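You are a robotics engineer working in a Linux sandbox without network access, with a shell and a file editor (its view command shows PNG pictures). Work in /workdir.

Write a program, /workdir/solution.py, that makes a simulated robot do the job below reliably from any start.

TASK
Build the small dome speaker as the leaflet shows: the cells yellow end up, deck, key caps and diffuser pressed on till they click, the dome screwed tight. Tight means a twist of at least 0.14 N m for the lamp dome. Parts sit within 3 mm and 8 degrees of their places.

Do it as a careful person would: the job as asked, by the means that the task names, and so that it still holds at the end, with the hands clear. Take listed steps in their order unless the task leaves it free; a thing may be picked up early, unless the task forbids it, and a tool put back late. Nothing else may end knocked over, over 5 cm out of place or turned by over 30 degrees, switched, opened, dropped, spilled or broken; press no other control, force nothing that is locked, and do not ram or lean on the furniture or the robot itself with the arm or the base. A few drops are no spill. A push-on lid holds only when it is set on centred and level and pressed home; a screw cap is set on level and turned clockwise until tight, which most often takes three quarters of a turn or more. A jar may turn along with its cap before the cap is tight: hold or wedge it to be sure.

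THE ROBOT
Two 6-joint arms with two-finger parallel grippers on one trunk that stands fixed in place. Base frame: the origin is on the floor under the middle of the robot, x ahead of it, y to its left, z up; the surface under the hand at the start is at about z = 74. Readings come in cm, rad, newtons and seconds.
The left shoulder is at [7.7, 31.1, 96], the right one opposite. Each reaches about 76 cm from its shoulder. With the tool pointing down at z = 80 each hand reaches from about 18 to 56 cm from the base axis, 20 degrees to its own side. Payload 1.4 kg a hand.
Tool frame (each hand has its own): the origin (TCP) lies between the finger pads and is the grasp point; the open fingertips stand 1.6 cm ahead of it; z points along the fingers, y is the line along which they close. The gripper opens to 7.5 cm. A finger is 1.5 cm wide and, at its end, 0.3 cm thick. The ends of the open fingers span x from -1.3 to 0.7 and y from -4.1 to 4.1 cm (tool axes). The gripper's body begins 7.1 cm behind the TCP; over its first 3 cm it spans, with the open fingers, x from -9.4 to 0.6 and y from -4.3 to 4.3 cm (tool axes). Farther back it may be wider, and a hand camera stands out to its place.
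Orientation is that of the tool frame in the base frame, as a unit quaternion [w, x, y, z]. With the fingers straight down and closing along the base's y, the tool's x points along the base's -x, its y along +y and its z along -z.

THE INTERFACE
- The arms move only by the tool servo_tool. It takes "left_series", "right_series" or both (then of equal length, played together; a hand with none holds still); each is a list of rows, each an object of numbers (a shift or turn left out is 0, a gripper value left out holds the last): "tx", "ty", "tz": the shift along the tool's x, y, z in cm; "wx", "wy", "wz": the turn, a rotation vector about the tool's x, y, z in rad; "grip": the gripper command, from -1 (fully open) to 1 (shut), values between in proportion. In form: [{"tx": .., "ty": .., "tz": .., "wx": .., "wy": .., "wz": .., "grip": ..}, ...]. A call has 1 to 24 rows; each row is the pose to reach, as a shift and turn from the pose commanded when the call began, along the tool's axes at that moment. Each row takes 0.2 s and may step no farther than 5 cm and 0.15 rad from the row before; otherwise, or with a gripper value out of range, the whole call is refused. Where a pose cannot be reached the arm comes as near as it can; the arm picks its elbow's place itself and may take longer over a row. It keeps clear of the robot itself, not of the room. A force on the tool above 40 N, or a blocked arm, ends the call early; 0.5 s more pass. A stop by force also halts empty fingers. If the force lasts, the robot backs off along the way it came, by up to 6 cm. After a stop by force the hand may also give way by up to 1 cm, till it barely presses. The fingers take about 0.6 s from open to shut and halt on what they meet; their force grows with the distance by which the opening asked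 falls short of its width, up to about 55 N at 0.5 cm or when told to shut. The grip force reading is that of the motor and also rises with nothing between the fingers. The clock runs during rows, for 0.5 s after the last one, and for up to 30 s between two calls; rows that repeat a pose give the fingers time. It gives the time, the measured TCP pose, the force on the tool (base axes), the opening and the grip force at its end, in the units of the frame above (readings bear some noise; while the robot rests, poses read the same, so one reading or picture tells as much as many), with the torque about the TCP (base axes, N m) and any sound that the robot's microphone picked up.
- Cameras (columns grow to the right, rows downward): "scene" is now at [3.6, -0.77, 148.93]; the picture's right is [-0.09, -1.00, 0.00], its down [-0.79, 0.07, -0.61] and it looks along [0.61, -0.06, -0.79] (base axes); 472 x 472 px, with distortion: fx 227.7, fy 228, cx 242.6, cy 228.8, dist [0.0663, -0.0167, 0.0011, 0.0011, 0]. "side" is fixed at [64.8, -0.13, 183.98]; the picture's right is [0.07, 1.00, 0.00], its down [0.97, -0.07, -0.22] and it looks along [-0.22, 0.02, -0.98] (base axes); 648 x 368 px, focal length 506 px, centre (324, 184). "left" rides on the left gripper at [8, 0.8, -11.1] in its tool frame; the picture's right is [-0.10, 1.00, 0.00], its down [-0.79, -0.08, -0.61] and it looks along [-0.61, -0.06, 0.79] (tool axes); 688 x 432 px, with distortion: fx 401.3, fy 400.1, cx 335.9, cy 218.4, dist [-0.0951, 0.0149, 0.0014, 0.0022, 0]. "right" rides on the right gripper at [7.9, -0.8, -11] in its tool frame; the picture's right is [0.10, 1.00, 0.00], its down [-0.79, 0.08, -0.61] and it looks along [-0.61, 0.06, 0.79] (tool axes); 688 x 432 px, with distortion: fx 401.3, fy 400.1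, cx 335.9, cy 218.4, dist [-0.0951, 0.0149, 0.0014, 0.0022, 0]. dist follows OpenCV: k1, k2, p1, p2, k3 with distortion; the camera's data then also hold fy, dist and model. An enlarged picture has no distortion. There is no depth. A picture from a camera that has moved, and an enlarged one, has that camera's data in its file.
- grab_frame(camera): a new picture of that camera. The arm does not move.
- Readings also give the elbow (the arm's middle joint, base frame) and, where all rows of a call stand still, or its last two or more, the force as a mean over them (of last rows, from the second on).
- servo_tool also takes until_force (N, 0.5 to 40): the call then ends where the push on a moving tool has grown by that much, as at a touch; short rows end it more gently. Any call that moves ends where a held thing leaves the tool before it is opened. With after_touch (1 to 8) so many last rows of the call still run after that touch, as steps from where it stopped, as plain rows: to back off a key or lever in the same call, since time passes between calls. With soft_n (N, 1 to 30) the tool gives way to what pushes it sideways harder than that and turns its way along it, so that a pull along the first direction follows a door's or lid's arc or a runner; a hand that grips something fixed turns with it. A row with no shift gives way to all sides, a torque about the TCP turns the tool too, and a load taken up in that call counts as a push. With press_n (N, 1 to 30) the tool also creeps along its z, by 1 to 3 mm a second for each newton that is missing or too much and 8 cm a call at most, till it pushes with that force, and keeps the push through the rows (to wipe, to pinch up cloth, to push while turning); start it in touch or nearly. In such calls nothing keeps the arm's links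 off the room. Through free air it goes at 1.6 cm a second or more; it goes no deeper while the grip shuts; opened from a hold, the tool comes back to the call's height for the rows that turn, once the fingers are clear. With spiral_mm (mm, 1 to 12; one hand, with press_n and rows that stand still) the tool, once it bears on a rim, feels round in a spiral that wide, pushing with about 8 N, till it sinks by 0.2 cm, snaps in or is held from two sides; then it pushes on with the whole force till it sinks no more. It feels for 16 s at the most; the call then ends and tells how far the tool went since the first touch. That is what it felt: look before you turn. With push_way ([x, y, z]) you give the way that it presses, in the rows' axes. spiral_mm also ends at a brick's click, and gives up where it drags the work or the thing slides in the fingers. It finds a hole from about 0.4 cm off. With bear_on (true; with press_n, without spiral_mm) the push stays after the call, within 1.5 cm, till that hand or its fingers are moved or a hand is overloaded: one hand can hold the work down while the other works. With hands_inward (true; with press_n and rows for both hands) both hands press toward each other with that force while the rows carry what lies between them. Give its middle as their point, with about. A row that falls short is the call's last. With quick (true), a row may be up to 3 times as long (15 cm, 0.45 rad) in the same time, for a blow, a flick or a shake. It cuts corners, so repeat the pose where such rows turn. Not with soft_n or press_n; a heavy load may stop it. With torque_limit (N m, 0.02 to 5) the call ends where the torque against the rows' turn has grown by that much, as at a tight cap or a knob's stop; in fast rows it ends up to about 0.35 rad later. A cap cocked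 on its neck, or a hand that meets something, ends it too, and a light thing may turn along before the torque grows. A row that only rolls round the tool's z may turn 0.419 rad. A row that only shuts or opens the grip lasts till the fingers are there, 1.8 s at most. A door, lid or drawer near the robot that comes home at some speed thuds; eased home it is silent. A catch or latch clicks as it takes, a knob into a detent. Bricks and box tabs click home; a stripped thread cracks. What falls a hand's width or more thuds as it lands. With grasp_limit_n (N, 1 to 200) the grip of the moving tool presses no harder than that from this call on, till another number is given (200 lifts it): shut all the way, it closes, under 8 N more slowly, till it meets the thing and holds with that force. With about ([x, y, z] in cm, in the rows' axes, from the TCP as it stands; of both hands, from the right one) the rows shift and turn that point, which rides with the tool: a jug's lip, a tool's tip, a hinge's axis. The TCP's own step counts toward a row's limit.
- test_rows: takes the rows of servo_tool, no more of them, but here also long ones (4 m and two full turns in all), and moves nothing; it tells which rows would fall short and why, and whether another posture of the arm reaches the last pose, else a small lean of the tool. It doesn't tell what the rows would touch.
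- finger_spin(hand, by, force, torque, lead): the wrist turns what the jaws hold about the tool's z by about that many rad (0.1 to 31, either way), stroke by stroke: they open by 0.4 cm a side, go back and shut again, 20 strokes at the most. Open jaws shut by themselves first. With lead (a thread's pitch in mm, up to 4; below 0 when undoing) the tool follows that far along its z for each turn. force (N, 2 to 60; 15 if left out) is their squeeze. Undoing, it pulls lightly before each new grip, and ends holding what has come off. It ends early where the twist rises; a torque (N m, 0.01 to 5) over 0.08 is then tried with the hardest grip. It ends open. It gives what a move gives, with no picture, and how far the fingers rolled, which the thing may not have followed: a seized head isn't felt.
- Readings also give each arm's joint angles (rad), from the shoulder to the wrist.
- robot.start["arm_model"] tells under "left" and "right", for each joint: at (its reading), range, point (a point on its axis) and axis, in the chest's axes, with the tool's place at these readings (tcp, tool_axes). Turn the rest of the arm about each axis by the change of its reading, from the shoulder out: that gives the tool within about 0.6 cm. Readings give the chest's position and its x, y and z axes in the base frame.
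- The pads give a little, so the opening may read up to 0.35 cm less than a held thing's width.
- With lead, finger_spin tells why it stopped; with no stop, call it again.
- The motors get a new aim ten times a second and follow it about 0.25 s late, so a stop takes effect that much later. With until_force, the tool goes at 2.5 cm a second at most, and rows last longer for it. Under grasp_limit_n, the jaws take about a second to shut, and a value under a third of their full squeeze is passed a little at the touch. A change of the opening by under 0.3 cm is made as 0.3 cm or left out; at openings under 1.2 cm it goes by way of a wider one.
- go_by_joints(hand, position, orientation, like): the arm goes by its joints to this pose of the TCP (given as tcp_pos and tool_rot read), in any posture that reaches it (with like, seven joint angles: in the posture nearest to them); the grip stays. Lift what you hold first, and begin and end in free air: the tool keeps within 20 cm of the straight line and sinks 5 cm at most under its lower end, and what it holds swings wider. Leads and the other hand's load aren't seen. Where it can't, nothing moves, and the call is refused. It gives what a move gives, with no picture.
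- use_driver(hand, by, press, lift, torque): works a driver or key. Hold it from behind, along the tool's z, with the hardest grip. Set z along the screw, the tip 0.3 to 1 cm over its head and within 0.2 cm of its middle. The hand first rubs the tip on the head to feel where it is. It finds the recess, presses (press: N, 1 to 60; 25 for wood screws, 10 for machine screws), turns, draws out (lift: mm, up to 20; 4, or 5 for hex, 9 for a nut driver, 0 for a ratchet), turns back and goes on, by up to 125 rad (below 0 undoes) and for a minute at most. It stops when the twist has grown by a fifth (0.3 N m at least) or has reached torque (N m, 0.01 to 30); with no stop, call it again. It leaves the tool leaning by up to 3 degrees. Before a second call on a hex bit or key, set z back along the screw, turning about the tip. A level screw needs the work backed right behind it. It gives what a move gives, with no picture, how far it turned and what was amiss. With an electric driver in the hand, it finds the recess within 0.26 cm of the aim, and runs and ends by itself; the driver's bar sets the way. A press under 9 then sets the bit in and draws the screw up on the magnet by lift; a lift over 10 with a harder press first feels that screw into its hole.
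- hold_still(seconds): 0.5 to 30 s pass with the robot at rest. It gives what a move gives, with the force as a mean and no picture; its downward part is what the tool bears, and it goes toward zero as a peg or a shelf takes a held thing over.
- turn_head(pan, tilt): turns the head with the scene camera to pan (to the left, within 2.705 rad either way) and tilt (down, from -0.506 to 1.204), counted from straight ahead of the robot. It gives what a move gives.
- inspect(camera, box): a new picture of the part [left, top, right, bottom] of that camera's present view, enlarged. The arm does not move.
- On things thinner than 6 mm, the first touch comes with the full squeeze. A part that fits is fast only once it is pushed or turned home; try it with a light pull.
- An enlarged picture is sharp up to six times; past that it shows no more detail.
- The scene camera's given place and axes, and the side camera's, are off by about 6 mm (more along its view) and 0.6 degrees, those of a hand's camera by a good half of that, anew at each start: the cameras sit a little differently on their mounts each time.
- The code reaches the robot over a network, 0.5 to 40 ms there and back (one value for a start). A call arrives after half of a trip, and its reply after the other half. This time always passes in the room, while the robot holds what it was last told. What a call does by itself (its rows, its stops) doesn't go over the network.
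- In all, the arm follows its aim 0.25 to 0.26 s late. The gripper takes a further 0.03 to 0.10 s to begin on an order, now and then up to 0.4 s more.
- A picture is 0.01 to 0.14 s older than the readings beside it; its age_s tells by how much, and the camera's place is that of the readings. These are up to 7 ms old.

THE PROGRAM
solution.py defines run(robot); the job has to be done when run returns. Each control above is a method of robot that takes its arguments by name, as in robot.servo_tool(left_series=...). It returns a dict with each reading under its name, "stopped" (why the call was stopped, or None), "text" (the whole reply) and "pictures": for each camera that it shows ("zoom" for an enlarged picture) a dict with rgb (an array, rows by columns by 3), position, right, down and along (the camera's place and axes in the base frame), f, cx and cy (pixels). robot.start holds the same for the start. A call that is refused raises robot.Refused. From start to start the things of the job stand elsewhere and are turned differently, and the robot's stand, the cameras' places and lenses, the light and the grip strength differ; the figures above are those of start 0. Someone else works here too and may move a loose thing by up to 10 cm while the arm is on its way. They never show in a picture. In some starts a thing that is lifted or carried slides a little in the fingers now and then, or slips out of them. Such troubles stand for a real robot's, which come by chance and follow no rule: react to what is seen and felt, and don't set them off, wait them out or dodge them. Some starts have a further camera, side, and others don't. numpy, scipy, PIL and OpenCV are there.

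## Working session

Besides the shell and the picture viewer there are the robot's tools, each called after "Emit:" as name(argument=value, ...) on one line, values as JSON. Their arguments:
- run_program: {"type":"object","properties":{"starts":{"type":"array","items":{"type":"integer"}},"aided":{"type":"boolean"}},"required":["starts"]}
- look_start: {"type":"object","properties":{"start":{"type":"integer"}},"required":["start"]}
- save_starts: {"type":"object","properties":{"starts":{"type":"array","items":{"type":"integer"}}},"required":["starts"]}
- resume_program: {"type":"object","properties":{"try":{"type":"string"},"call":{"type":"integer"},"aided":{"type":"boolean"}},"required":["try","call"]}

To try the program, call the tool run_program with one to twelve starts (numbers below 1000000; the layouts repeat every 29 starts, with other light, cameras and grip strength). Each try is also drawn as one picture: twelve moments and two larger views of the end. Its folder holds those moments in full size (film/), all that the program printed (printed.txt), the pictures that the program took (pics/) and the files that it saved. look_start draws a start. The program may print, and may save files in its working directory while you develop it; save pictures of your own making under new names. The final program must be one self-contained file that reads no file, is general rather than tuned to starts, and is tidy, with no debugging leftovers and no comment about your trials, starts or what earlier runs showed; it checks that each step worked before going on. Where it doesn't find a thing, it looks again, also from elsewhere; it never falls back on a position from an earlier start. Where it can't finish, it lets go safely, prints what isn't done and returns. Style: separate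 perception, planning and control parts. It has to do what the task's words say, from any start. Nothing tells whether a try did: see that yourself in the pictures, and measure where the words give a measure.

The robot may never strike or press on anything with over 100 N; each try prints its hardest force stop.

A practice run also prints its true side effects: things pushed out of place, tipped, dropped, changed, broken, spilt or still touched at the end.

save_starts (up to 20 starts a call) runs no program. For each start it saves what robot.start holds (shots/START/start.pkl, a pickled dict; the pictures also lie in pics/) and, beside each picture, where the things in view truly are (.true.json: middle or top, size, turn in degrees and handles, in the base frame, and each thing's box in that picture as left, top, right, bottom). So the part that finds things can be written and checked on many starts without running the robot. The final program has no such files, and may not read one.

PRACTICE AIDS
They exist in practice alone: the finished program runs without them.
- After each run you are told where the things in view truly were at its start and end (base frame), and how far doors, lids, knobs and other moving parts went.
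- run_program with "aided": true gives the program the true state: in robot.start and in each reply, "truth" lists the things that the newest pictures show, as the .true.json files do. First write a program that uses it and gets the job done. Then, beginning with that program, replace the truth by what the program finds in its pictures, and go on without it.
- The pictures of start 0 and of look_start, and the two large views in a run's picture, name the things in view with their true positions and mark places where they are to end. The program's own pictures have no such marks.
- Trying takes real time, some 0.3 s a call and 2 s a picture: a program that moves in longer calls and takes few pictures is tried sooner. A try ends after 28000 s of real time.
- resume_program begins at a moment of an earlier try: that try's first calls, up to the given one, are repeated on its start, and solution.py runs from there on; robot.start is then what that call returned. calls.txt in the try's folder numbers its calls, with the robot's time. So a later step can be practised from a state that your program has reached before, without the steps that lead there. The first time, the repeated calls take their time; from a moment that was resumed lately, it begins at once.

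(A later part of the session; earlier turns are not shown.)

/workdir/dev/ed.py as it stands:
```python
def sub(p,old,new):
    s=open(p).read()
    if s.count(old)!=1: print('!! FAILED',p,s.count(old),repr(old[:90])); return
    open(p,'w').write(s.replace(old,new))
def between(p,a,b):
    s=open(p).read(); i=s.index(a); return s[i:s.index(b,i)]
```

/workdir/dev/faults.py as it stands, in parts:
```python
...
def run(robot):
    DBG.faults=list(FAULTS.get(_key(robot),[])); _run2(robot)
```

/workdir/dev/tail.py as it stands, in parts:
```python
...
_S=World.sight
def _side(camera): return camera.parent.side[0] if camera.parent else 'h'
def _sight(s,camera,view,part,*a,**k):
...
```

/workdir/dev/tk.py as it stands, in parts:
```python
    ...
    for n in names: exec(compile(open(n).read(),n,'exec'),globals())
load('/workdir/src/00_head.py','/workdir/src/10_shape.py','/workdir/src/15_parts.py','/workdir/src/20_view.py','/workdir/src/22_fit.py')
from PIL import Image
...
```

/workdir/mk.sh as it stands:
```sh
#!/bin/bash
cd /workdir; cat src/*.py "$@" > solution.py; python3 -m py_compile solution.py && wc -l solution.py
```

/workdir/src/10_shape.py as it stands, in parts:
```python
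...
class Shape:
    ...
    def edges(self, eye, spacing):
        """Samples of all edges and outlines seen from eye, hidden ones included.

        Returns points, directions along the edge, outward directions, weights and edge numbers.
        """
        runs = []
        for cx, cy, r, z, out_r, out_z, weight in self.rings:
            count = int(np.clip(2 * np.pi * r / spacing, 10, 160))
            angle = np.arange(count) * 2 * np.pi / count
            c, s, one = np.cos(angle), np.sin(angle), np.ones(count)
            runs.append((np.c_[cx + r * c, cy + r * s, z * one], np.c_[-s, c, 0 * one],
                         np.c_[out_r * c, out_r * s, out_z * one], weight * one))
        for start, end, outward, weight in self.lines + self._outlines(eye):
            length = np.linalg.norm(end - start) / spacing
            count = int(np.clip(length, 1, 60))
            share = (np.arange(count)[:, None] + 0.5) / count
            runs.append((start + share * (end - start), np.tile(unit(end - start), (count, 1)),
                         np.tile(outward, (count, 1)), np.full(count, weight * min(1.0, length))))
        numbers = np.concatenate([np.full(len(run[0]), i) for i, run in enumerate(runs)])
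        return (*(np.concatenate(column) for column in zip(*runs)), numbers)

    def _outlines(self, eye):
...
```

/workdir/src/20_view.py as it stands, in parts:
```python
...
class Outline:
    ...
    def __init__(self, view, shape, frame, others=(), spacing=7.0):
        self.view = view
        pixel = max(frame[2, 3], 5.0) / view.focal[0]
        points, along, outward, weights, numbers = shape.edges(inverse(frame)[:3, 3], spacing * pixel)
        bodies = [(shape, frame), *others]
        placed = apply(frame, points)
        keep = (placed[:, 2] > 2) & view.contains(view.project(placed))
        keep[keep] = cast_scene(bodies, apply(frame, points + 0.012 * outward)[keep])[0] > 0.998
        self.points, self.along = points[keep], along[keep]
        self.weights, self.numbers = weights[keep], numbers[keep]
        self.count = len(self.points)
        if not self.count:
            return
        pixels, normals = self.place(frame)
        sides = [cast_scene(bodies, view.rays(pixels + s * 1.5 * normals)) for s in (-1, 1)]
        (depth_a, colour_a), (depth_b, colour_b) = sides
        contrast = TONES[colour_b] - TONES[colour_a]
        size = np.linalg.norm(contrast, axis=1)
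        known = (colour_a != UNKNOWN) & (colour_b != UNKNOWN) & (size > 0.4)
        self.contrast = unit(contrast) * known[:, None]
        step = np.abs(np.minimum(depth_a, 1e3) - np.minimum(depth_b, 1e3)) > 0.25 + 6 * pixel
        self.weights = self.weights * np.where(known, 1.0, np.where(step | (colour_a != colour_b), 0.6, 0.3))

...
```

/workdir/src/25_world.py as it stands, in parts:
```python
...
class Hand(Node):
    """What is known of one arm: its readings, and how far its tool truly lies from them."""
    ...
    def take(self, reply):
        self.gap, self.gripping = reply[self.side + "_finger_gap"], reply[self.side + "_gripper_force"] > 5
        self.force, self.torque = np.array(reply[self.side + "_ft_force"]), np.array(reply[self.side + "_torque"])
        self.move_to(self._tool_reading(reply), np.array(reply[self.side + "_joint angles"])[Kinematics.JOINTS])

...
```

```bash
cd /workdir; cat > /tmp/e3.py <<'EOF'
exec(open('dev/ed.py').read())
sub('src/10_shape.py','outward directions, weights and edge numbers.','outward directions and weights.')
sub('src/10_shape.py','''        numbers = np.concatenate([np.full(len(run[0]), i) for i, run in enumerate(runs)])
        return (*(np.concatenate(column) for column in zip(*runs)), numbers)
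''','''        return [np.concatenate(column) for column in zip(*runs)]
''')
sub('src/20_view.py','points, along, outward, weights, numbers = ','points, along, outward, weights = ')
sub('src/20_view.py','''        self.points, self.along = points[keep], along[keep]
        self.weights, self.numbers = weights[keep], numbers[keep]
''','''        self.points, self.along, self.weights = points[keep], along[keep], weights[keep]
''')
sub('src/25_world.py','''        self.force, self.torque = np.array(reply[self.side + "_ft_force"]), np.array(reply[self.side + "_torque"])
''','''        self.torque = np.array(reply[self.side + "_torque"])
''')
sub('dev/tail.py','def _side(camera):','''_HT=Hand.take
def _htake(s,reply): _HT(s,reply); s.force=np.array(reply[s.side+'_ft_force'])
Hand.take=_htake
def _side(camera):''')
EOF
python3 /tmp/e3.py; grep -n "\.edges(" -r src dev/tail.py dev/faults.py | cut -c1-160; sed -n 1,110p dev/tail.py | cut -c1-260; python3 dev/smoke.py 3 0 fall | tail -30
```

```text
src/20_view.py:98:        points, along, outward, weights = shape.edges(inverse(frame)[:3, 3], spacing * pixel)


# ---------------- development hooks ----------------
import pickle, time, traceback, os
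np.set_printoptions(precision=2, suppress=True, linewidth=200)
NAMES={'speaker foot':'foot','battery cell':'cell','circuit board':'board','spacer sleeve':'spacer','speaker driver':'driver','grille sleeve':'grille','lamp deck':'deck','power key cap':'red key cap','light key cap':'yellow key cap','light diffuser':'diffuser'
class DBG: calls=0; truth=[]; pics=0; t0=time.time(); clock=0; last=None; world=None; overlay={}; all=[]; verbose=True
def say(*a):
    with open('log.txt','a') as f: print('[%d %.0fs]'%(DBG.calls,DBG.clock),*a,file=f)
def _ti(s,*a):
    Exception.__init__(s,*a); say('TROUBLE',*a); print(DBG.calls,*a)
Trouble.__init__=_ti
_SU=Belief.surprise
def _su(s,*a):
    r=_SU(s,*a)
    for m in DBG.all[::-1]+[DBG.last]:
        if m.frame is a[2]: m.surprise=r; break
    return r
Belief.surprise=_su
class Spy:
    def __init__(s,robot): s._r=robot; s.start=robot.start; s.Refused=robot.Refused
    def __getattr__(s,n):
        f=getattr(s._r,n)
        def g(**k):
            r=f(**k); DBG.calls+=1; DBG.clock=r.get('clock',DBG.clock)
            if n in('inspect','grab_frame'): DBG.truth=r.get('truth',[]); DBG.pics+=1
            else:
                extra=[l for l in r['text'].split('\n') if l.strip() and not l.startswith(('clock','left_','right_','chest','head pan','left joints','right joints','stops so far'))]
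                if extra: say('TEXT',n,' | '.join(extra)[:300])
            return r
        return g
def _truth_of(part):
    ts=[t for t in DBG.truth if NAMES.get(t['name'])==part.name]
    if not ts: return None
    return min(ts,key=lambda t:np.linalg.norm(np.array(t['centre'])-part.middle()))
_M=Match.__init__
def _mi(s,*a,**k): _M(s,*a,**k); s.guess=a[2]; DBG.last=s; DBG.all.append(s)
Match.__init__=_mi
def _draw(view,m,ok):
    key=id(view)
    if key not in DBG.overlay:
        DBG.overlay={key:(view,DBG.calls,(255*(view.rgb/255.)**0.6).astype(np.uint8))}|dict(list(DBG.overlay.items())[:2])
    _,n,im=DBG.overlay[key]
    o=Outline(view,m.shape,m.frame,m.others)
    if o.count:
        for p in o.place(m.frame)[0]: cv2.circle(im,tuple(np.round(p*16).astype(int)),12,(0,255,0) if ok else (255,0,0),-1,cv2.LINE_AA,4)
    cv2.imwrite('ov_%04d_%d.jpg'%(n,view.serial),im[::-1,::-1,::-1],[1,88])
_V=View.__init__
def _vi(s,p): _V(s,p); s.serial=DBG.pics
View.__init__=_vi
_S=World.sight
_HT=Hand.take
def _htake(s,reply): _HT(s,reply); s.force=np.array(reply[s.side+'_ft_force'])
Hand.take=_htake
def _side(camera): return camera.parent.side[0] if camera.parent else 'h'
def _sight(s,camera,view,part,*a,**k):
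    guess=s.belief.predict(camera,part)[0]; DBG.all=[]; r=_S(s,camera,view,part,*a,**k); ok=r>0
    ms=[m for m in DBG.all if hasattr(m,'surprise')] or DBG.all; m=ms[-1]
    if r==0: return r
    t=_truth_of(part); d=difference(guess,m.frame)
    say('  sight p%d'%view.serial,_side(camera),part.name,('OK2' if len(DBG.all)==2 or len(ms)==2 else 'OK') if ok else 'NO','sc %.2f n %.0f col %.2f sur %s'%(m.score,m.samples,m.colour_score(),'/'.join('%.0f'%getattr(x,'surprise',-1) for x in ms)),'d',d[:3],(
        *(('err',part.middle()-t['centre'],'yaw %.1f'%(wrap(yaw_of(part.pose())-t['yaw']*DEG)/DEG) if part.design.keyed else '','lean %.1f/%s'%(lean_of(part.pose())/DEG,t['tilt'])) if t else ()))
    _draw(view,m,ok); return r
World.sight=_sight
_F=World.sight_fingers
def _sf(s,camera,view,owner):
    ok=_F(s,camera,view,owner); m=DBG.last; d=difference(m.guess,m.frame)
    if m.samples: say('  fingers p%d'%view.serial,_side(camera),owner.side[0],'OK' if ok else 'NO','sc %.2f n %.0f sur %.0f'%(m.score,m.samples,getattr(m,'surprise',-1)),'d',d[:3],(d[3:]/DEG).round(1)); _draw(view,m,ok)
    return ok
World.sight_fingers=_sf
def _wrap(cls,name,show):
    f=getattr(cls,name)
    def g(s,*a,**k):
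        r=f(s,*a,**k); show(s,r,*a,**k); return r
    setattr(cls,name,g)
def _ht(tool): return '%s h%.0f t%.0f'%(tool[:3,3],np.degrees(np.arctan2(-tool[0,1],tool[1,1])),np.degrees(np.arcsin(-tool[2,0])))
_wrap(World,'find',lambda s,r,part,*a,**k: say('find',part.name,r,part.middle(),'%.0f'%(yaw_of(part.pose())/DEG),part.pose()[:3,2],[(t['centre'],t['tilt']) for t in DBG.truth if NAMES.get(t['name'])==part.name] if part.has_fallen else ''))
_wrap(Arm,'travel',lambda s,r,goal,*a,**k: say('travel',s.hand.side[0],_ht(goal),'miss',(s.hand.pose()-goal)[:3,3],'gap',s.hand.gap))
_wrap(Arm,'lower',lambda s,r,goal,point,height,*a,**k: say('lower',s.hand.side[0],'to %.2f left %.2f'%(height,r),'miss',apply(s.hand.pose(),point)-apply(goal,point),difference(goal,s.hand.pose())[3:]/DEG,'F',s.hand.force))
_wrap(World,'look_at_fingers',lambda s,r,h: say('mount',h.side,h.has_seen_fingers,'%.2f'%DBG.last.score,s.belief[h.camera][:3]))
_wrap(Arm,'clamp',lambda s,r,*a,**k: say('clamp gap',s.hand.gap))
_wrap(Arm,'twist',lambda s,r,axis,sweep,push,*a: say('twist %.2f sweep %.0f push'%(r,sweep/DEG),push))
def _step(name):
    f=getattr(Assembly,name)
    def g(s,part):
        say('STEP',name,part.name); f(s,part)
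        say('DONE',part.name,difference(pose(part.design.seat),part.local()),[(t['name'],t['centre'],t['yaw']) for t in DBG.truth if NAMES.get(t['name']) in (part.name,'foot','deck')])
    setattr(Assembly,name,g)
for n in ('bring_foot','fit','tighten'): _step(n)
_P=Arm.play
def _play(s,commands,*a,**k):
    r=_P(s,commands,*a,**k)
    with open('steps.txt','a') as f: print(DBG.calls,s.hand.side[0],len(commands),'read',s.hand.reading[:3,3],'lag',(s.hand.reading-s.command)[:3,3],difference(s.command,s.hand.reading)[3:]/DEG,'F',s.hand.force,'T',s.hand.torque,'gap',s.hand.gap,file=f)
    return r
Arm.play=_play
_run=run
def run(robot):
    try: _run(Spy(robot))
    except Exception: say('EXC',traceback.format_exc()); print('EXC',traceback.format_exc()[-300:])
    say('end; pictures',DBG.pics,'cpu %.0f'%time.process_time(),'real %.0f'%(time.time()-DBG.t0))
_wrap(World,'find_on_speaker',lambda s,r,part,view,camera: (say('onspeaker p%d'%view.serial,part.name,r,'merit %.2f'%max(m.merit() for m in DBG.all if m.view is view),part.middle(),part.pose()[:3,2],'local',difference(pose(part.design.seat),part.local())[:3],[
  T 173 the cell slipped out of the fingers
fell cell 1.5707963267948966
  T 204 the cell slipped out of the fingers
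  T 212 the cell is not where it was
  T 289 the board slipped out of the fingers
  T 311 the spacer slipped out of the fingers
fell spacer 1.5707963267948966
  T 342 the spacer slipped out of the fingers
  T 366 the spacer slipped out of the fingers
fell spacer 1.5707963267948966
  T 397 the spacer slipped out of the fingers
  T 405 the spacer is not where it was
  T 476 the driver slipped out of the fingers
  T 509 the grille slipped out of the fingers
  T 540 the deck slipped out of the fingers
  T 549 the deck is not where it was
  T 610 the red key cap slipped out of the fingers
fell red key cap 1.5707963267948966
  T 700 the red key cap slipped out of the fingers
  T 758 the yellow key cap slipped out of the fingers
fell yellow key cap 1.5707963267948966
  T 846 the yellow key cap slipped out of the fingers
  T 901 the diffuser slipped out of the fingers
fell diffuser 1.5707963267948966
  T 933 the diffuser slipped out of the fingers
  T 996 the dome slipped out of the fingers
fell dome 1.5707963267948966
  T 1030 the dome slipped out of the fingers
The speaker is built.
1077 86s
```

```bash
cd /workdir; cp -r src dev/bak/src_025; ./mk.sh dev/tail.py
```

```text
2320 solution.py
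```

Emit:
run_program(starts=[38,40,45,46,47,48,58,59,60,61,63,64], aided=true)

```text
start 38: the program ran to its end; ended at 990 s after 996 calls; force stops 0; side effects: none; picture: runs/026_start38/film.png
truly, at the start (base frame, cm): speaker foot middle [57.6, -6.1, 79.2], turned -161.0 degrees; battery cell middle [44.7, 22.7, 76.1], turned -90.0 degrees; battery cell middle [44.7, 17.2, 76.1], turned -90.0 degrees; circuit board middle [54.0, 23.2, 75.1], turned -65.0 degrees; spacer sleeve middle [44.7, 33.7, 75.2], turned -90.0 degrees; spacer sleeve middle [44.7, 28.2, 75.2], turned -90.0 degrees; speaker driver middle [54.0, 35.2, 75.4], turned -120.0 degrees; grille sleeve middle [52.0, -41.0, 78.9], turned -95.0 degrees; lamp deck middle [53.7, -26.6, 75.4], turned -60.0 degrees; power key cap middle [44.7, -21.2, 74.9], turned -95.0 degrees; light key cap middle [44.2, -25.7, 74.9], turned -95.0 degrees; light diffuser middle [42.6, -43.1, 76.3], turned -95.0 degrees; lamp dome middle [44.5, -33.5, 77.6], turned -95.0 degrees; left speaker tray middle [50.5, 27.7, 74.7], turned -90.0 degrees; right speaker tray middle [49.6, -32.8, 74.7], turned -95.0 degrees
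truly, at the end (base frame, cm): speaker foot middle [31.1, -0.8, 79.2], turned -94.0 degrees; battery cell middle [29.2, 0.7, 77.5], turned 138.0 degrees; battery cell middle [29.0, -2.0, 77.5], turned -121.0 degrees; circuit board middle [31.1, -0.8, 80.2], turned -94.0 degrees; spacer sleeve middle [31.4, 2.4, 80.5], turned -147.0 degrees; speaker driver middle [31.1, -0.8, 82.3], turned -94.0 degrees; grille sleeve middle [31.1, -0.8, 79.5], turned -38.0 degrees; lamp deck middle [31.1, -0.8, 84.6], turned -94.0 degrees; power key cap middle [27.9, 1.3, 85.1], turned 23.0 degrees; light key cap middle [27.7, -2.5, 85.1], turned -77.0 degrees; light diffuser middle [31.1, -0.8, 86.4], turned 2.0 degrees; lamp dome middle [31.1, -0.8, 87.7], turned -44.0 degrees; left speaker tray middle [50.5, 27.7, 74.7], turned -90.0 degrees; right speaker tray middle [49.6, -32.8, 74.7], turned -95.0 degrees
705 the dome is not where it was
The speaker is built.

start 40: the program ran to its end; ended at 946 s after 963 calls; force stops 0; side effects: none; picture: runs/026_start40/film.png
truly, at the start (base frame, cm): speaker foot middle [50.9, -11.8, 79.2], turned 117.0 degrees; battery cell middle [49.7, 17.7, 76.1], turned -90.0 degrees; battery cell middle [49.7, 12.2, 76.1], turned -90.0 degrees; circuit board middle [59.0, 18.2, 75.1], turned -65.0 degrees; spacer sleeve middle [49.7, 28.7, 75.2], turned -90.0 degrees; spacer sleeve middle [49.7, 23.2, 75.2], turned -90.0 degrees; speaker driver middle [59.0, 30.2, 75.4], turned -120.0 degrees; grille sleeve middle [56.5, -44.6, 78.9], turned -97.0 degrees; lamp deck middle [58.6, -30.2, 75.4], turned -62.0 degrees; light diffuser middle [47.1, -46.5, 76.3], turned -97.0 degrees; lamp dome middle [49.2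, -36.9, 77.6], turned -97.0 degrees; right speaker tray middle [54.3, -36.3, 74.7], turned -97.0 degrees; left speaker tray middle [55.5, 22.7, 74.7], turned -90.0 degrees
truly, at the end (base frame, cm): speaker foot middle [32.8, -1.1, 79.2], turned -101.0 degrees; battery cell middle [30.6, -2.0, 77.5], turned -140.0 degrees; battery cell middle [31.1, 0.6, 77.5], turned -41.0 degrees; circuit board middle [32.8, -1.1, 80.2], turned -101.0 degrees; spacer sleeve middle [32.2, -4.3, 80.5], turned -151.0 degrees; spacer sleeve middle [33.4, 2.1, 80.5], turned -131.0 degrees; speaker driver middle [32.8, -1.1, 82.3], turned -101.0 degrees; grille sleeve middle [32.8, -1.1, 79.5], turned -48.0 degrees; lamp deck middle [32.8, -1.1, 84.6], turned -101.0 degrees; power key cap middle [30.0, 1.4, 85.1], turned -138.0 degrees; light key cap middle [29.2, -2.3, 85.1], turned -78.0 degrees; light diffuser middle [32.8, -1.1, 86.4], turned -28.0 degrees; lamp dome middle [32.8, -1.1, 87.7], turned -48.0 degrees; right speaker tray middle [54.3, -36.3, 74.7], turned -97.0 degrees; left speaker tray middle [55.5, 22.7, 74.7], turned -90.0 degrees
The speaker is built.

start 45: the program ran to its end; ended at 979 s after 979 calls; force stops 0; side effects: none; picture: runs/026_start45/film.png
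truly, at the start (base frame, cm): speaker foot middle [56.7, -7.6, 79.2], turned 152.0 degrees; battery cell middle [44.7, 12.7, 76.1], turned -90.0 degrees; battery cell middle [44.7, 7.2, 76.1], turned -90.0 degrees; circuit board middle [54.0, 13.2, 75.1], turned -65.0 degrees; spacer sleeve middle [44.7, 23.7, 75.2], turned -90.0 degrees; spacer sleeve middle [44.7, 18.2, 75.2], turned -90.0 degrees; speaker driver middle [54.0, 25.2, 75.4], turned -120.0 degrees; grille sleeve middle [52.2, -47.5, 78.9], turned -95.0 degrees; lamp deck middle [53.8, -33.1, 75.4], turned -60.0 degrees; light diffuser middle [42.8, -49.7, 76.3], turned -95.0 degrees; lamp dome middle [44.7, -40.0, 77.6], turned -95.0 degrees; right speaker tray middle [49.7, -39.3, 74.7], turned -95.0 degrees; left speaker tray middle [50.5, 17.7, 74.7], turned -90.0 degrees
truly, at the end (base frame, cm): speaker foot middle [33.9, -1.5, 79.2], turned -97.0 degrees; battery cell middle [32.0, 0.1, 77.5], turned -29.0 degrees; battery cell middle [31.7, -2.6, 77.5], turned -119.0 degrees; circuit board middle [33.9, -1.5, 80.2], turned -97.0 degrees; spacer sleeve middle [33.5, -4.7, 80.5], turned -138.0 degrees; spacer sleeve middle [34.2, 1.7, 80.5], turned -129.0 degrees; speaker driver middle [33.9, -1.5, 82.3], turned -97.0 degrees; grille sleeve middle [33.8, -1.6, 79.5], turned -35.0 degrees; lamp deck middle [33.9, -1.5, 84.6], turned -98.0 degrees; power key cap middle [30.8, 0.8, 85.1], turned 26.0 degrees; light key cap middle [30.3, -2.9, 85.1], turned -65.0 degrees; light diffuser middle [33.9, -1.5, 86.4], turned -45.0 degrees; lamp dome middle [33.9, -1.5, 87.7], turned -35.0 degrees; right speaker tray middle [49.7, -39.3, 74.7], turned -95.0 degrees; left speaker tray middle [50.5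, 17.7, 74.7], turned -90.0 degrees
The speaker is built.

start 46: the program ran to its end; ended at 1073 s after 1069 calls; force stops 0; side effects: none; picture: runs/026_start46/film.png
truly, at the start (base frame, cm): speaker foot middle [51.6, -12.0, 79.2], turned 125.0 degrees; battery cell middle [49.7, 17.7, 76.1], turned -90.0 degrees; battery cell middle [49.7, 12.2, 76.1], turned -90.0 degrees; circuit board middle [59.0, 18.2, 75.1], turned -65.0 degrees; spacer sleeve middle [49.7, 23.2, 75.2], turned -90.0 degrees; speaker driver middle [59.0, 30.2, 75.4], turned -120.0 degrees; grille sleeve middle [57.1, -43.6, 78.9], turned -95.0 degrees; lamp deck middle [58.7, -29.1, 75.4], turned -60.0 degrees; power key cap middle [49.6, -23.9, 74.9], turned -95.0 degrees; light key cap middle [49.2, -28.3, 74.9], turned -95.0 degrees; light diffuser middle [47.7, -45.8, 76.3], turned -95.0 degrees; lamp dome middle [49.5, -36.1, 77.6], turned -95.0 degrees; right speaker tray middle [54.6, -35.3, 74.7], turned -95.0 degrees; left speaker tray middle [55.5, 22.7, 74.7], turned -90.0 degrees
truly, at the end (base frame, cm): speaker foot middle [32.6, -0.1, 79.2], turned -93.0 degrees; battery cell middle [30.5, -1.3, 77.5], turned -131.0 degrees; battery cell middle [30.7, 1.3, 77.5], turned 148.0 degrees; circuit board middle [32.6, -0.1, 80.2], turned -92.0 degrees; spacer sleeve middle [32.7, 3.1, 80.5], turned -129.0 degrees; speaker driver middle [32.6, -0.1, 82.3], turned -92.0 degrees; grille sleeve middle [32.6, -0.1, 79.5], turned -26.0 degrees; lamp deck middle [32.6, -0.1, 84.6], turned -93.0 degrees; power key cap middle [29.4, 1.9, 85.1], turned 24.0 degrees; light key cap middle [29.2, -1.9, 85.1], turned -66.0 degrees; light diffuser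 middle [32.6, -0.1, 86.4], turned -8.0 degrees; lamp dome middle [32.6, -0.1, 87.7], turned -39.0 degrees; right speaker tray middle [54.6, -35.3, 74.7], turned -95.0 degrees; left speaker tray middle [55.5, 22.7, 74.7], turned -90.0 degrees
386 the left hand was stopped on its way
431 the left hand was stopped on its way
The speaker is built.

start 47: the program ran to its end; ended at 998 s after 988 calls; force stops 0; side effects: none; picture: runs/026_start47/film.png
truly, at the start (base frame, cm): speaker foot middle [49.1, -10.9, 79.2], turned -108.0 degrees; battery cell middle [44.7, 12.7, 76.1], turned -90.0 degrees; battery cell middle [44.7, 7.2, 76.1], turned -90.0 degrees; circuit board middle [54.0, 13.2, 75.1], turned -65.0 degrees; spacer sleeve middle [44.7, 23.7, 75.2], turned -90.0 degrees; spacer sleeve middle [44.7, 18.2, 75.2], turned -90.0 degrees; speaker driver middle [54.0, 25.2, 75.4], turned -120.0 degrees; grille sleeve middle [53.4, -48.0, 78.9], turned -94.0 degrees; lamp deck middle [54.6, -33.6, 75.4], turned -59.0 degrees; power key cap middle [45.4, -28.5, 74.9], turned -94.0 degrees; light key cap middle [45.1, -33.0, 74.9], turned -94.0 degrees; light diffuser middle [44.0, -50.4, 76.3], turned -94.0 degrees; lamp dome middle [45.6, -40.7, 77.6], turned -94.0 degrees; right speaker tray middle [50.7, -39.9, 74.7], turned -94.0 degrees; left speaker tray middle [50.5, 17.7, 74.7], turned -90.0 degrees
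truly, at the end (base frame, cm): speaker foot middle [32.3, -0.6, 79.2], turned -86.0 degrees; battery cell middle [30.2, 0.6, 77.5], turned 164.0 degrees; battery cell middle [30.3, -2.1, 77.5], turned -98.0 degrees; circuit board middle [32.2, -0.5, 80.2], turned -86.0 degrees; spacer sleeve middle [32.0, 2.6, 80.5], turned -136.0 degrees; spacer sleeve middle [32.5, -3.7, 80.5], turned -127.0 degrees; speaker driver middle [32.2, -0.6, 82.3], turned -86.0 degrees; grille sleeve middle [32.3, -0.5, 79.5], turned -27.0 degrees; lamp deck middle [32.3, -0.6, 84.6], turned -86.0 degrees; power key cap middle [28.8, 1.1, 85.1], turned -111.0 degrees; light key cap middle [29.1, -2.7, 85.1], turned -40.0 degrees; light diffuser middle [32.3, -0.6, 86.4], turned -29.0 degrees; lamp dome middle [32.3, -0.6, 87.7], turned -34.0 degrees; right speaker tray middle [50.7, -39.9, 74.7], turned -94.0 degrees; left speaker tray middle [50.5, 17.7, 74.7], turned -90.0 degrees
33 the foot is not under the hand
The speaker is built.

start 48: the program ran to its end; ended at 985 s after 1004 calls; force stops 0; side effects: none; picture: runs/026_start48/film.png
truly, at the start (base frame, cm): speaker foot middle [56.3, -7.9, 79.2], turned 22.0 degrees; battery cell middle [44.7, 12.7, 76.1], turned -90.0 degrees; battery cell middle [44.7, 7.2, 76.1], turned -90.0 degrees; circuit board middle [54.0, 13.2, 75.1], turned -65.0 degrees; spacer sleeve middle [44.7, 23.7, 75.2], turned -90.0 degrees; speaker driver middle [54.0, 25.2, 75.4], turned -120.0 degrees; grille sleeve middle [54.4, -48.9, 78.9], turned -92.0 degrees; lamp deck middle [55.1, -34.4, 75.4], turned -57.0 degrees; power key cap middle [45.7, -29.7, 74.9], turned -92.0 degrees; light key cap middle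 [45.6, -34.1, 74.9], turned -92.0 degrees; light diffuser middle [45.1, -51.6, 76.3], turned -92.0 degrees; lamp dome middle [46.4, -41.9, 77.6], turned -92.0 degrees; left speaker tray middle [50.5, 17.7, 74.7], turned -90.0 degrees; right speaker tray middle [51.4, -40.8, 74.7], turned -92.0 degrees
truly, at the end (base frame, cm): speaker foot middle [30.8, -0.3, 79.2], turned -73.0 degrees; battery cell middle [28.5, 0.4, 77.5], turned 169.0 degrees; battery cell middle [29.3, -2.2, 77.5], turned -90.0 degrees; circuit board middle [30.8, -0.3, 80.2], turned -73.0 degrees; spacer sleeve middle [31.7, -3.4, 80.5], turned -123.0 degrees; speaker driver middle [30.8, -0.3, 82.3], turned -73.0 degrees; grille sleeve middle [30.8, -0.3, 79.5], turned -42.0 degrees; lamp deck middle [30.8, -0.3, 84.6], turned -73.0 degrees; power key cap middle [27.1, 0.5, 85.1], turned -92.0 degrees; light key cap middle [28.2, -3.1, 85.1], turned -32.0 degrees; light diffuser middle [30.8, -0.3, 86.4], turned -23.0 degrees; lamp dome middle [30.8, -0.3, 87.7], turned -25.0 degrees; right speaker tray middle [51.4, -40.8, 74.7], turned -92.0 degrees; left speaker tray middle [50.5, 17.7, 74.7], turned -90.0 degrees
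323 the spacer is not where it was
The speaker is built.

start 58: the program ran to its end; ended at 999 s after 992 calls; force stops 0; side effects: none; picture: runs/026_start58/film.png
truly, at the start (base frame, cm): speaker foot middle [49.0, -6.7, 79.2], turned 94.0 degrees; battery cell middle [44.7, 22.7, 76.1], turned -90.0 degrees; battery cell middle [44.7, 17.2, 76.1], turned -90.0 degrees; circuit board middle [54.0, 23.2, 75.1], turned -65.0 degrees; spacer sleeve middle [44.7, 33.7, 75.2], turned -90.0 degrees; spacer sleeve middle [44.7, 28.2, 75.2], turned -90.0 degrees; speaker driver middle [54.0, 35.2, 75.4], turned -120.0 degrees; grille sleeve middle [50.4, -40.2, 78.9], turned -102.0 degrees; lamp deck middle [53.7, -26.1, 75.4], turned -67.0 degrees; power key cap middle [45.4, -19.7, 74.9], turned -102.0 degrees; light key cap middle [44.4, -24.1, 74.9], turned -102.0 degrees; light diffuser middle [40.7, -41.2, 76.3], turned -102.0 degrees; lamp dome middle [43.8, -31.8, 77.6], turned -102.0 degrees; right speaker tray middle [48.9, -31.7, 74.7], turned -102.0 degrees; left speaker tray middle [50.5, 27.7, 74.7], turned -90.0 degrees
truly, at the end (base frame, cm): speaker foot middle [33.1, -0.2, 79.2], turned -95.0 degrees; battery cell middle [31.2, 1.3, 77.5], turned 135.0 degrees; battery cell middle [31.0, -1.3, 77.5], turned -126.0 degrees; circuit board middle [33.1, -0.2, 80.2], turned -95.0 degrees; spacer sleeve middle [33.4, 3.0, 80.5], turned -135.0 degrees; spacer sleeve middle [32.8, -3.4, 80.5], turned -136.0 degrees; speaker driver middle [33.1, -0.2, 82.3], turned -95.0 degrees; grille sleeve middle [33.1, -0.2, 79.5], turned -48.0 degrees; lamp deck middle [33.1, -0.2, 84.6], turned -95.0 degrees; power key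 cap middle [30.0, 2.0, 85.1], turned 12.0 degrees; light key cap middle [29.6, -1.8, 85.1], turned -88.0 degrees; light diffuser middle [33.1, -0.2, 86.4], turned -28.0 degrees; lamp dome middle [33.1, -0.2, 87.7], turned -50.0 degrees; right speaker tray middle [48.9, -31.7, 74.7], turned -102.0 degrees; left speaker tray middle [50.5, 27.7, 74.7], turned -90.0 degrees
The speaker is built.

start 59: the program ran to its end; ended at 990 s after 977 calls; force stops 0; side effects: none; picture: runs/026_start59/film.png
truly, at the start (base frame, cm): speaker foot middle [57.6, -11.0, 79.2], turned 130.0 degrees; battery cell middle [44.7, 12.7, 76.1], turned -90.0 degrees; battery cell middle [44.7, 7.2, 76.1], turned -90.0 degrees; circuit board middle [54.0, 13.2, 75.1], turned -65.0 degrees; spacer sleeve middle [44.7, 23.7, 75.2], turned -90.0 degrees; spacer sleeve middle [44.7, 18.2, 75.2], turned -90.0 degrees; speaker driver middle [54.0, 25.2, 75.4], turned -120.0 degrees; grille sleeve middle [56.3, -47.7, 78.9], turned -85.0 degrees; lamp deck middle [55.3, -33.3, 75.4], turned -50.0 degrees; power key cap middle [45.4, -29.7, 74.9], turned -85.0 degrees; light key cap middle [45.8, -34.2, 74.9], turned -85.0 degrees; light diffuser middle [47.5, -51.6, 76.3], turned -85.0 degrees; lamp dome middle [47.5, -41.7, 77.6], turned -85.0 degrees; right speaker tray middle [52.4, -40.1, 74.7], turned -85.0 degrees; left speaker tray middle [50.5, 17.7, 74.7], turned -90.0 degrees
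truly, at the end (base frame, cm): speaker foot middle [33.0, -1.4, 79.2], turned -95.0 degrees; battery cell middle [31.2, 0.2, 77.5], turned -26.0 degrees; battery cell middle [30.9, -2.5, 77.5], turned -116.0 degrees; circuit board middle [33.0, -1.4, 80.2], turned -95.0 degrees; spacer sleeve middle [32.7, -4.6, 80.5], turned -136.0 degrees; spacer sleeve middle [33.3, 1.8, 80.5], turned -127.0 degrees; speaker driver middle [33.0, -1.4, 82.3], turned -95.0 degrees; grille sleeve middle [33.0, -1.3, 79.5], turned -11.0 degrees; lamp deck middle [33.0, -1.4, 84.6], turned -95.0 degrees; power key cap middle [29.9, 0.8, 85.1], turned 30.0 degrees; light key cap middle [29.6, -2.9, 85.1], turned -51.0 degrees; light diffuser middle [33.0, -1.4, 86.4], turned 29.0 degrees; lamp dome middle [33.0, -1.4, 87.7], turned -21.0 degrees; right speaker tray middle [52.4, -40.1, 74.7], turned -85.0 degrees
The speaker is built.

start 60: the program ran to its end; ended at 1078 s after 1063 calls; force stops 0; side effects: none; picture: runs/026_start60/film.png
truly, at the start (base frame, cm): speaker foot middle [48.2, -15.2, 79.2], turned -96.0 degrees; battery cell middle [44.7, 7.7, 76.1], turned -90.0 degrees; battery cell middle [44.7, 2.2, 76.1], turned -90.0 degrees; circuit board middle [54.0, 8.2, 75.1], turned -65.0 degrees; spacer sleeve middle [44.7, 18.7, 75.2], turned -90.0 degrees; spacer sleeve middle [44.7, 13.2, 75.2], turned -90.0 degrees; speaker driver middle [54.0, 20.2, 75.4], turned -120.0 degrees; grille sleeve middle [53.0, -52.8, 78.9], turned -99.0 degrees; lamp deck middle [55.5, -38.5, 75.4], turned -64.0 degrees; power key cap middle [46.8, -32.6, 74.9], turned -99.0 degrees; light key cap middle [46.1, -37.0, 74.9], turned -99.0 degrees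; light diffuser middle [43.4, -54.3, 76.3], turned -99.0 degrees; lamp dome middle [45.9, -44.8, 77.6], turned -99.0 degrees; right speaker tray middle [51.1, -44.4, 74.7], turned -99.0 degrees; left speaker tray middle [50.5, 12.7, 74.7], turned -90.0 degrees; speaker leaflet middle [77.1, -13.5, 87.3], turned -83.0 degrees
truly, at the end (base frame, cm): speaker foot middle [32.3, -2.2, 79.2], turned -108.0 degrees; battery cell middle [30.0, -2.8, 77.5], turned -128.0 degrees; battery cell middle [30.8, -0.3, 77.5], turned 142.0 degrees; circuit board middle [32.3, -2.2, 80.2], turned -108.0 degrees; spacer sleeve middle [31.4, -5.2, 80.5], turned -158.0 degrees; spacer sleeve middle [33.3, 0.9, 80.5], turned -97.0 degrees; speaker driver middle [32.3, -2.2, 82.3], turned -108.0 degrees; grille sleeve middle [32.3, -2.2, 79.5], turned -38.0 degrees; lamp deck middle [32.3, -2.2, 84.6], turned -108.0 degrees; power key cap middle [29.8, 0.6, 85.1], turned -138.0 degrees; light key cap middle [28.6, -3.0, 85.1], turned -77.0 degrees; light diffuser middle [32.3, -2.2, 86.4], turned -68.0 degrees; lamp dome middle [32.3, -2.2, 87.7], turned -57.0 degrees; right speaker tray middle [51.1, -44.4, 74.7], turned -99.0 degrees
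46 the right hand was stopped on its way
307 the spacer is not under the hand
The speaker is built.

start 61: the program ran to its end; ended at 982 s after 974 calls; force stops 0; side effects: none; picture: runs/026_start61/film.png
truly, at the start (base frame, cm): speaker foot middle [56.6, -2.4, 79.2], turned 102.0 degrees; battery cell middle [44.7, 17.7, 76.1], turned -90.0 degrees; battery cell middle [44.7, 12.2, 76.1], turned -90.0 degrees; circuit board middle [54.0, 18.2, 75.1], turned -65.0 degrees; spacer sleeve middle [44.7, 28.7, 75.2], turned -90.0 degrees; spacer sleeve middle [44.7, 23.2, 75.2], turned -90.0 degrees; speaker driver middle [54.0, 30.2, 75.4], turned -120.0 degrees; grille sleeve middle [51.1, -45.8, 78.9], turned -104.0 degrees; lamp deck middle [54.8, -31.7, 75.4], turned -69.0 degrees; power key cap middle [46.6, -25.2, 74.9], turned -104.0 degrees; light key cap middle [45.5, -29.5, 74.9], turned -104.0 degrees; light diffuser middle [41.4, -46.5, 76.3], turned -104.0 degrees; lamp dome middle [44.7, -37.2, 77.6], turned -104.0 degrees; left speaker tray middle [50.5, 22.7, 74.7], turned -90.0 degrees; right speaker tray middle [49.8, -37.2, 74.7], turned -104.0 degrees; speaker leaflet middle [77.1, -11.4, 87.3], turned -87.0 degrees
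truly, at the end (base frame, cm): speaker foot middle [33.3, -0.9, 79.2], turned -116.0 degrees; battery cell middle [32.0, 1.2, 77.5], turned -58.0 degrees; battery cell middle [30.9, -1.2, 77.5], turned -137.0 degrees; circuit board middle [33.2, -0.9, 80.2], turned -116.0 degrees; spacer sleeve middle [31.9, -3.7, 80.5], turned -147.0 degrees; spacer sleeve middle [34.6, 2.1, 80.5], turned -127.0 degrees; speaker driver middle [33.3, -0.9, 82.3], turned -115.0 degrees; grille sleeve middle [33.3, -0.8, 79.5], turned -41.0 degrees; lamp deck middle [33.3, -0.9, 84.6], turned -116.0 degrees; power key cap middle [31.1, 2.3, 85.1], turned 0.0 degrees; light key cap middle [29.5, -1.1, 85.1], turned -100.0 degrees; light diffuser middle [33.3, -0.9, 86.4], turned -41.0 degrees; lamp dome middle [33.3, -0.9, 87.7], turned -44.0 degrees; right speaker tray middle [49.8, -37.3, 74.7], turned -104.0 degrees; left speaker tray middle [50.5, 22.7, 74.7], turned -90.0 degrees
The speaker is built.

start 63: the program ran to its end; ended at 955 s after 967 calls; force stops 0; side effects: none; picture: runs/026_start63/film.png
truly, at the start (base frame, cm): speaker foot middle [58.7, 3.0, 79.2], turned 27.0 degrees; battery cell middle [44.7, 22.7, 76.1], turned -90.0 degrees; battery cell middle [44.7, 17.2, 76.1], turned -90.0 degrees; circuit board middle [54.0, 23.2, 75.1], turned -65.0 degrees; spacer sleeve middle [44.7, 33.7, 75.2], turned -90.0 degrees; spacer sleeve middle [44.7, 28.2, 75.2], turned -90.0 degrees; speaker driver middle [54.0, 35.2, 75.4], turned -120.0 degrees; grille sleeve middle [54.0, -41.3, 78.9], turned -93.0 degrees; lamp deck middle [55.1, -26.9, 75.4], turned -58.0 degrees; power key cap middle [45.9, -21.8, 74.9], turned -93.0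 degrees; light key cap middle [45.7, -26.3, 74.9], turned -93.0 degrees; light diffuser middle [44.7, -43.8, 76.3], turned -93.0 degrees; lamp dome middle [46.2, -34.1, 77.6], turned -93.0 degrees; left speaker tray middle [50.5, 27.7, 74.7], turned -90.0 degrees; right speaker tray middle [51.3, -33.1, 74.7], turned -93.0 degrees
truly, at the end (base frame, cm): speaker foot middle [30.3, 0.8, 79.2], turned -72.0 degrees; battery cell middle [28.0, 1.5, 77.5], turned 157.0 degrees; battery cell middle [28.8, -1.1, 77.5], turned -105.0 degrees; circuit board middle [30.3, 0.8, 80.2], turned -72.0 degrees; spacer sleeve middle [29.4, 3.9, 80.5], turned -135.0 degrees; spacer sleeve middle [31.3, -2.2, 80.5], turned -134.0 degrees; speaker driver middle [30.3, 0.8, 82.3], turned -73.0 degrees; grille sleeve middle [30.3, 0.8, 79.5], turned -26.0 degrees; lamp deck middle [30.3, 0.8, 84.6], turned -73.0 degrees; power key cap middle [26.6, 1.7, 85.1], turned -108.0 degrees; light key cap middle [27.7, -2.0, 85.1], turned -58.0 degrees; light diffuser middle [30.3, 0.8, 86.4], turned -29.0 degrees; lamp dome middle [30.3, 0.8, 87.7], turned -39.0 degrees; right speaker tray middle [51.3, -33.1, 74.7], turned -93.0 degrees; left speaker tray middle [50.5, 27.7, 74.7], turned -90.0 degrees
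The speaker is built.

start 64: the program ran to its end; ended at 971 s after 993 calls; force stops 0; side effects: none; picture: runs/026_start64/film.png
truly, at the start (base frame, cm): speaker foot middle [54.3, -13.7, 79.2], turned -90.0 degrees; battery cell middle [49.7, 7.7, 76.1], turned -90.0 degrees; battery cell middle [49.7, 2.2, 76.1], turned -90.0 degrees; circuit board middle [59.0, 8.2, 75.1], turned -65.0 degrees; spacer sleeve middle [49.7, 18.7, 75.2], turned -90.0 degrees; spacer sleeve middle [49.7, 13.2, 75.2], turned -90.0 degrees; speaker driver middle [59.0, 20.2, 75.4], turned -120.0 degrees; grille sleeve middle [59.7, -55.2, 78.9], turned -94.0 degrees; lamp deck middle [60.9, -40.7, 75.4], turned -59.0 degrees; power key cap middle [51.8, -35.6, 74.9], turned -94.0 degrees; light key cap middle [51.5, -40.1, 74.9], turned -94.0 degrees; light diffuser middle [50.3, -57.5, 76.3], turned -94.0 degrees; lamp dome middle [51.9, -47.8, 77.6], turned -94.0 degrees; right speaker tray middle [57.0, -47.0, 74.7], turned -94.0 degrees; left speaker tray middle [55.5, 12.7, 74.7], turned -90.0 degrees
truly, at the end (base frame, cm): speaker foot middle [32.3, -0.6, 79.2], turned -88.0 degrees; battery cell middle [30.3, 0.7, 77.5], turned 160.0 degrees; battery cell middle [30.4, -1.9, 77.5], turned -108.0 degrees; circuit board middle [32.3, -0.6, 80.2], turned -88.0 degrees; spacer sleeve middle [32.5, -3.8, 80.5], turned -142.0 degrees; spacer sleeve middle [32.2, 2.7, 80.5], turned -131.0 degrees; speaker driver middle [32.4, -0.5, 82.3], turned -88.0 degrees; grille sleeve middle [32.3, -0.5, 79.5], turned -45.0 degrees; lamp deck middle [32.3, -0.6, 84.6], turned -88.0 degrees; power key cap middle [29.0, 1.2, 85.1], turned -113.0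 degrees; light key cap middle [29.1, -2.6, 85.1], turned -52.0 degrees; light diffuser middle [32.3, -0.6, 86.4], turned -13.0 degrees; lamp dome middle [32.3, -0.6, 87.7], turned -33.0 degrees; right speaker tray middle [57.0, -46.9, 74.7], turned -94.0 degrees
The speaker is built.
```

```bash
cd /workdir; for s in 46 60; do grep -n -B4 -A6 "stopped on its way" runs/026_start$s/log.txt | cut -c1-330; echo ======; done; grep -h TEXT runs/026_*/log.txt | sed 's/^\[[^]]*\]//' | sed 's/[0-9.]\+/N/g' | sort | uniq -c | sort -rn | cut -c1-260 | head -20
```

```text
222-[381 378s] lower l to 0.00 left 0.04 miss [ 0.13 -0.07  0.04] [-0.12  0.07  0.15] F [-6.7  0.6  0.1]
223-[382 379s] clamp gap 3.25
224-[384 381s]   sight p79 l driver OK sc 0.66 n 283 col 0.59 sur 1 d [-0.05 -0.04 -0.02] [-0.9 -0.1  0.1] err [-1.75  1.19 -0.03] yaw 1.3 lean 1.6/1
225-[386 384s] TEXT servo_tool stopped in row 5 (left hand): the held thing left the tool; the commanded pose is now the measured one
226:[386 384s] TROUBLE the left hand was stopped on its way
227-[393 393s] travel l [25. 45. 98.] h34 t-0 miss [ 0.26 -0.12 -0.05] gap 1.0
228-[396 400s] travel r [ 24. -48.  98.] h-40 t-0 miss [-0.05  0.18 -0.08] gap 7.45
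229-[403 400s]   sight p85 h speaker OK sc 0.55 n 252 col 0.69 sur 2 d [ 0.09 -0.18  0.3 ] [-0.   0.1  0.2]
230-[403 400s]   sight p83 h grille OK sc 0.77 n 100 col 0.91 sur 1 d [-0.24  0.18  0.32] [-0.4 -0.1 -0. ] err [0.   0.74 0.02]  lean 0.1/0
231-[403 400s]   sight p82 h deck OK sc 0.67 n 178 col 0.88 sur 1 d [-0.14 -0.08  0.15] [-0.2 -0.2  0. ] err [-0.43  0.78  0.02] yaw 2.1 lean 0.0/0
232-[403 400s]   sight p83 h dome OK sc 0.63 n 41 col 0.78 sur 0 d [ 0.05 -0.02 -0.07] [-0.1 -0.   0. ] err [-0.15  0.51 -0.06]  lean 0.0/0
--
246-[426 431s] lower l to 0.00 left -0.15 miss [-0.   -0.11 -0.15] [-0.01  0.09 -0.13] F [ 6.9 -2.3 -0.4]
247-[427 432s] clamp gap 3.25
248-[429 434s]   sight p91 l driver OK sc 0.65 n 278 col 0.66 sur 1 d [ 0.06  0.05 -0.02] [ 0.2 -0.   0.2] err [-1.79  1.15  0.  ] yaw 1.7 lean 1.5/1
249-[431 436s] TEXT servo_tool stopped in row 1 (left hand): the held thing left the tool; the commanded pose is now the measured one
250:[431 436s] TROUBLE the left hand was stopped on its way
251-[437 444s] travel l [25. 45. 98.] h34 t-0 miss [ 0.46 -0.07  0.01] gap 1.0
252-[440 451s] travel r [ 24. -48.  98.] h-40 t-0 miss [-0.17  0.11 -0.18] gap 7.45
253-[447 451s]   sight p97 h speaker OK sc 0.55 n 251 col 0.72 sur 1 d [ 0.03 -0.1   0.19] [-0.   0.1  0.1]
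254-[447 451s]   sight p95 h grille OK sc 0.77 n 100 col 0.91 sur 1 d [-0.15  0.11  0.21] [-0.3 -0.1 -0. ] err [-0.04  0.78  0.02]  lean 0.2/0
255-[447 451s]   sight p94 h deck OK sc 0.67 n 178 col 0.88 sur 0 d [-0.09 -0.06  0.1 ] [-0.2 -0.1 -0. ] err [-0.46  0.8   0.02] yaw 2.1 lean 0.0/0
256-[447 451s]   sight p95 h dome OK sc 0.64 n 41 col 0.78 sur 0 d [ 0.04 -0.03 -0.07] [-0.1 -0.   0. ] err [-0.17  0.54 -0.07]  lean 0.0/0
======
28-[41 59s] lower r to 0.00 left -0.10 miss [-0.04 -0.07 -0.1 ] [ 0.08  0.06 -0.15] F [2.6 0.9 0.9]
29-[42 60s] clamp gap 0.53
30-[44 62s]   sight p15 r foot OK sc 0.67 n 341 col 0.63 sur 0 d [ 0.01  0.04 -0.01] [ 0.1 -0.2  0.1] err [-0.32  0.4  -0.05] yaw 0.9 lean 1.3/1
31-[46 65s] TEXT servo_tool stopped in row 4 (right hand): the held thing left the tool; the commanded pose is now the measured one
32:[46 65s] TROUBLE the right hand was stopped on its way
33-[51 69s] travel l [25. 45. 98.] h34 t-0 miss [ 0.    0.06 -0.09] gap 7.5
34-[54 74s] travel r [ 24. -48.  98.] h-40 t-0 miss [ 0.26  0.05 -0.17] gap 0.99
35-[61 74s]   sight p17 h board OK sc 0.83 n 99 col 0.72 sur 0 d [-0.   -0.01  0.03] [0.2 0.1 0.1] err [-0.02  0.44 -0.32] yaw -0.3 lean 0.0/0
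36-[61 74s]   sight p19 h grille OK sc 0.79 n 99 col 0.84 sur 0 d [-0.02  0.02  0.04] [-0.1 -0.  -0. ] err [-0.16  0.28 -0.37]  lean 0.0/0
37-[61 74s]   sight p17 h driver OK sc 0.66 n 108 col 0.92 sur 0 d [-0.1   0.08  0.18] [ 0.2 -0.  -0.1] err [ 0.01  0.51 -0.35] yaw -179.9 lean 0.0/0
38-[61 74s]   sight p19 h deck OK sc 0.67 n 180 col 0.87 sur 0 d [-0.01 -0.01  0.01] [-0.3  0.  -0.1] err [-0.11  0.29 -0.33] yaw 0.8 lean 0.0/0
======
     48  TEXT servo_tool heard: snap
      2  TEXT servo_tool stopped in row N (left hand): the held thing left the tool; the commanded pose is now the measured one
      1  TEXT servo_tool stopped in row N (right hand): the held thing left the tool; the commanded pose is now the measured one
```

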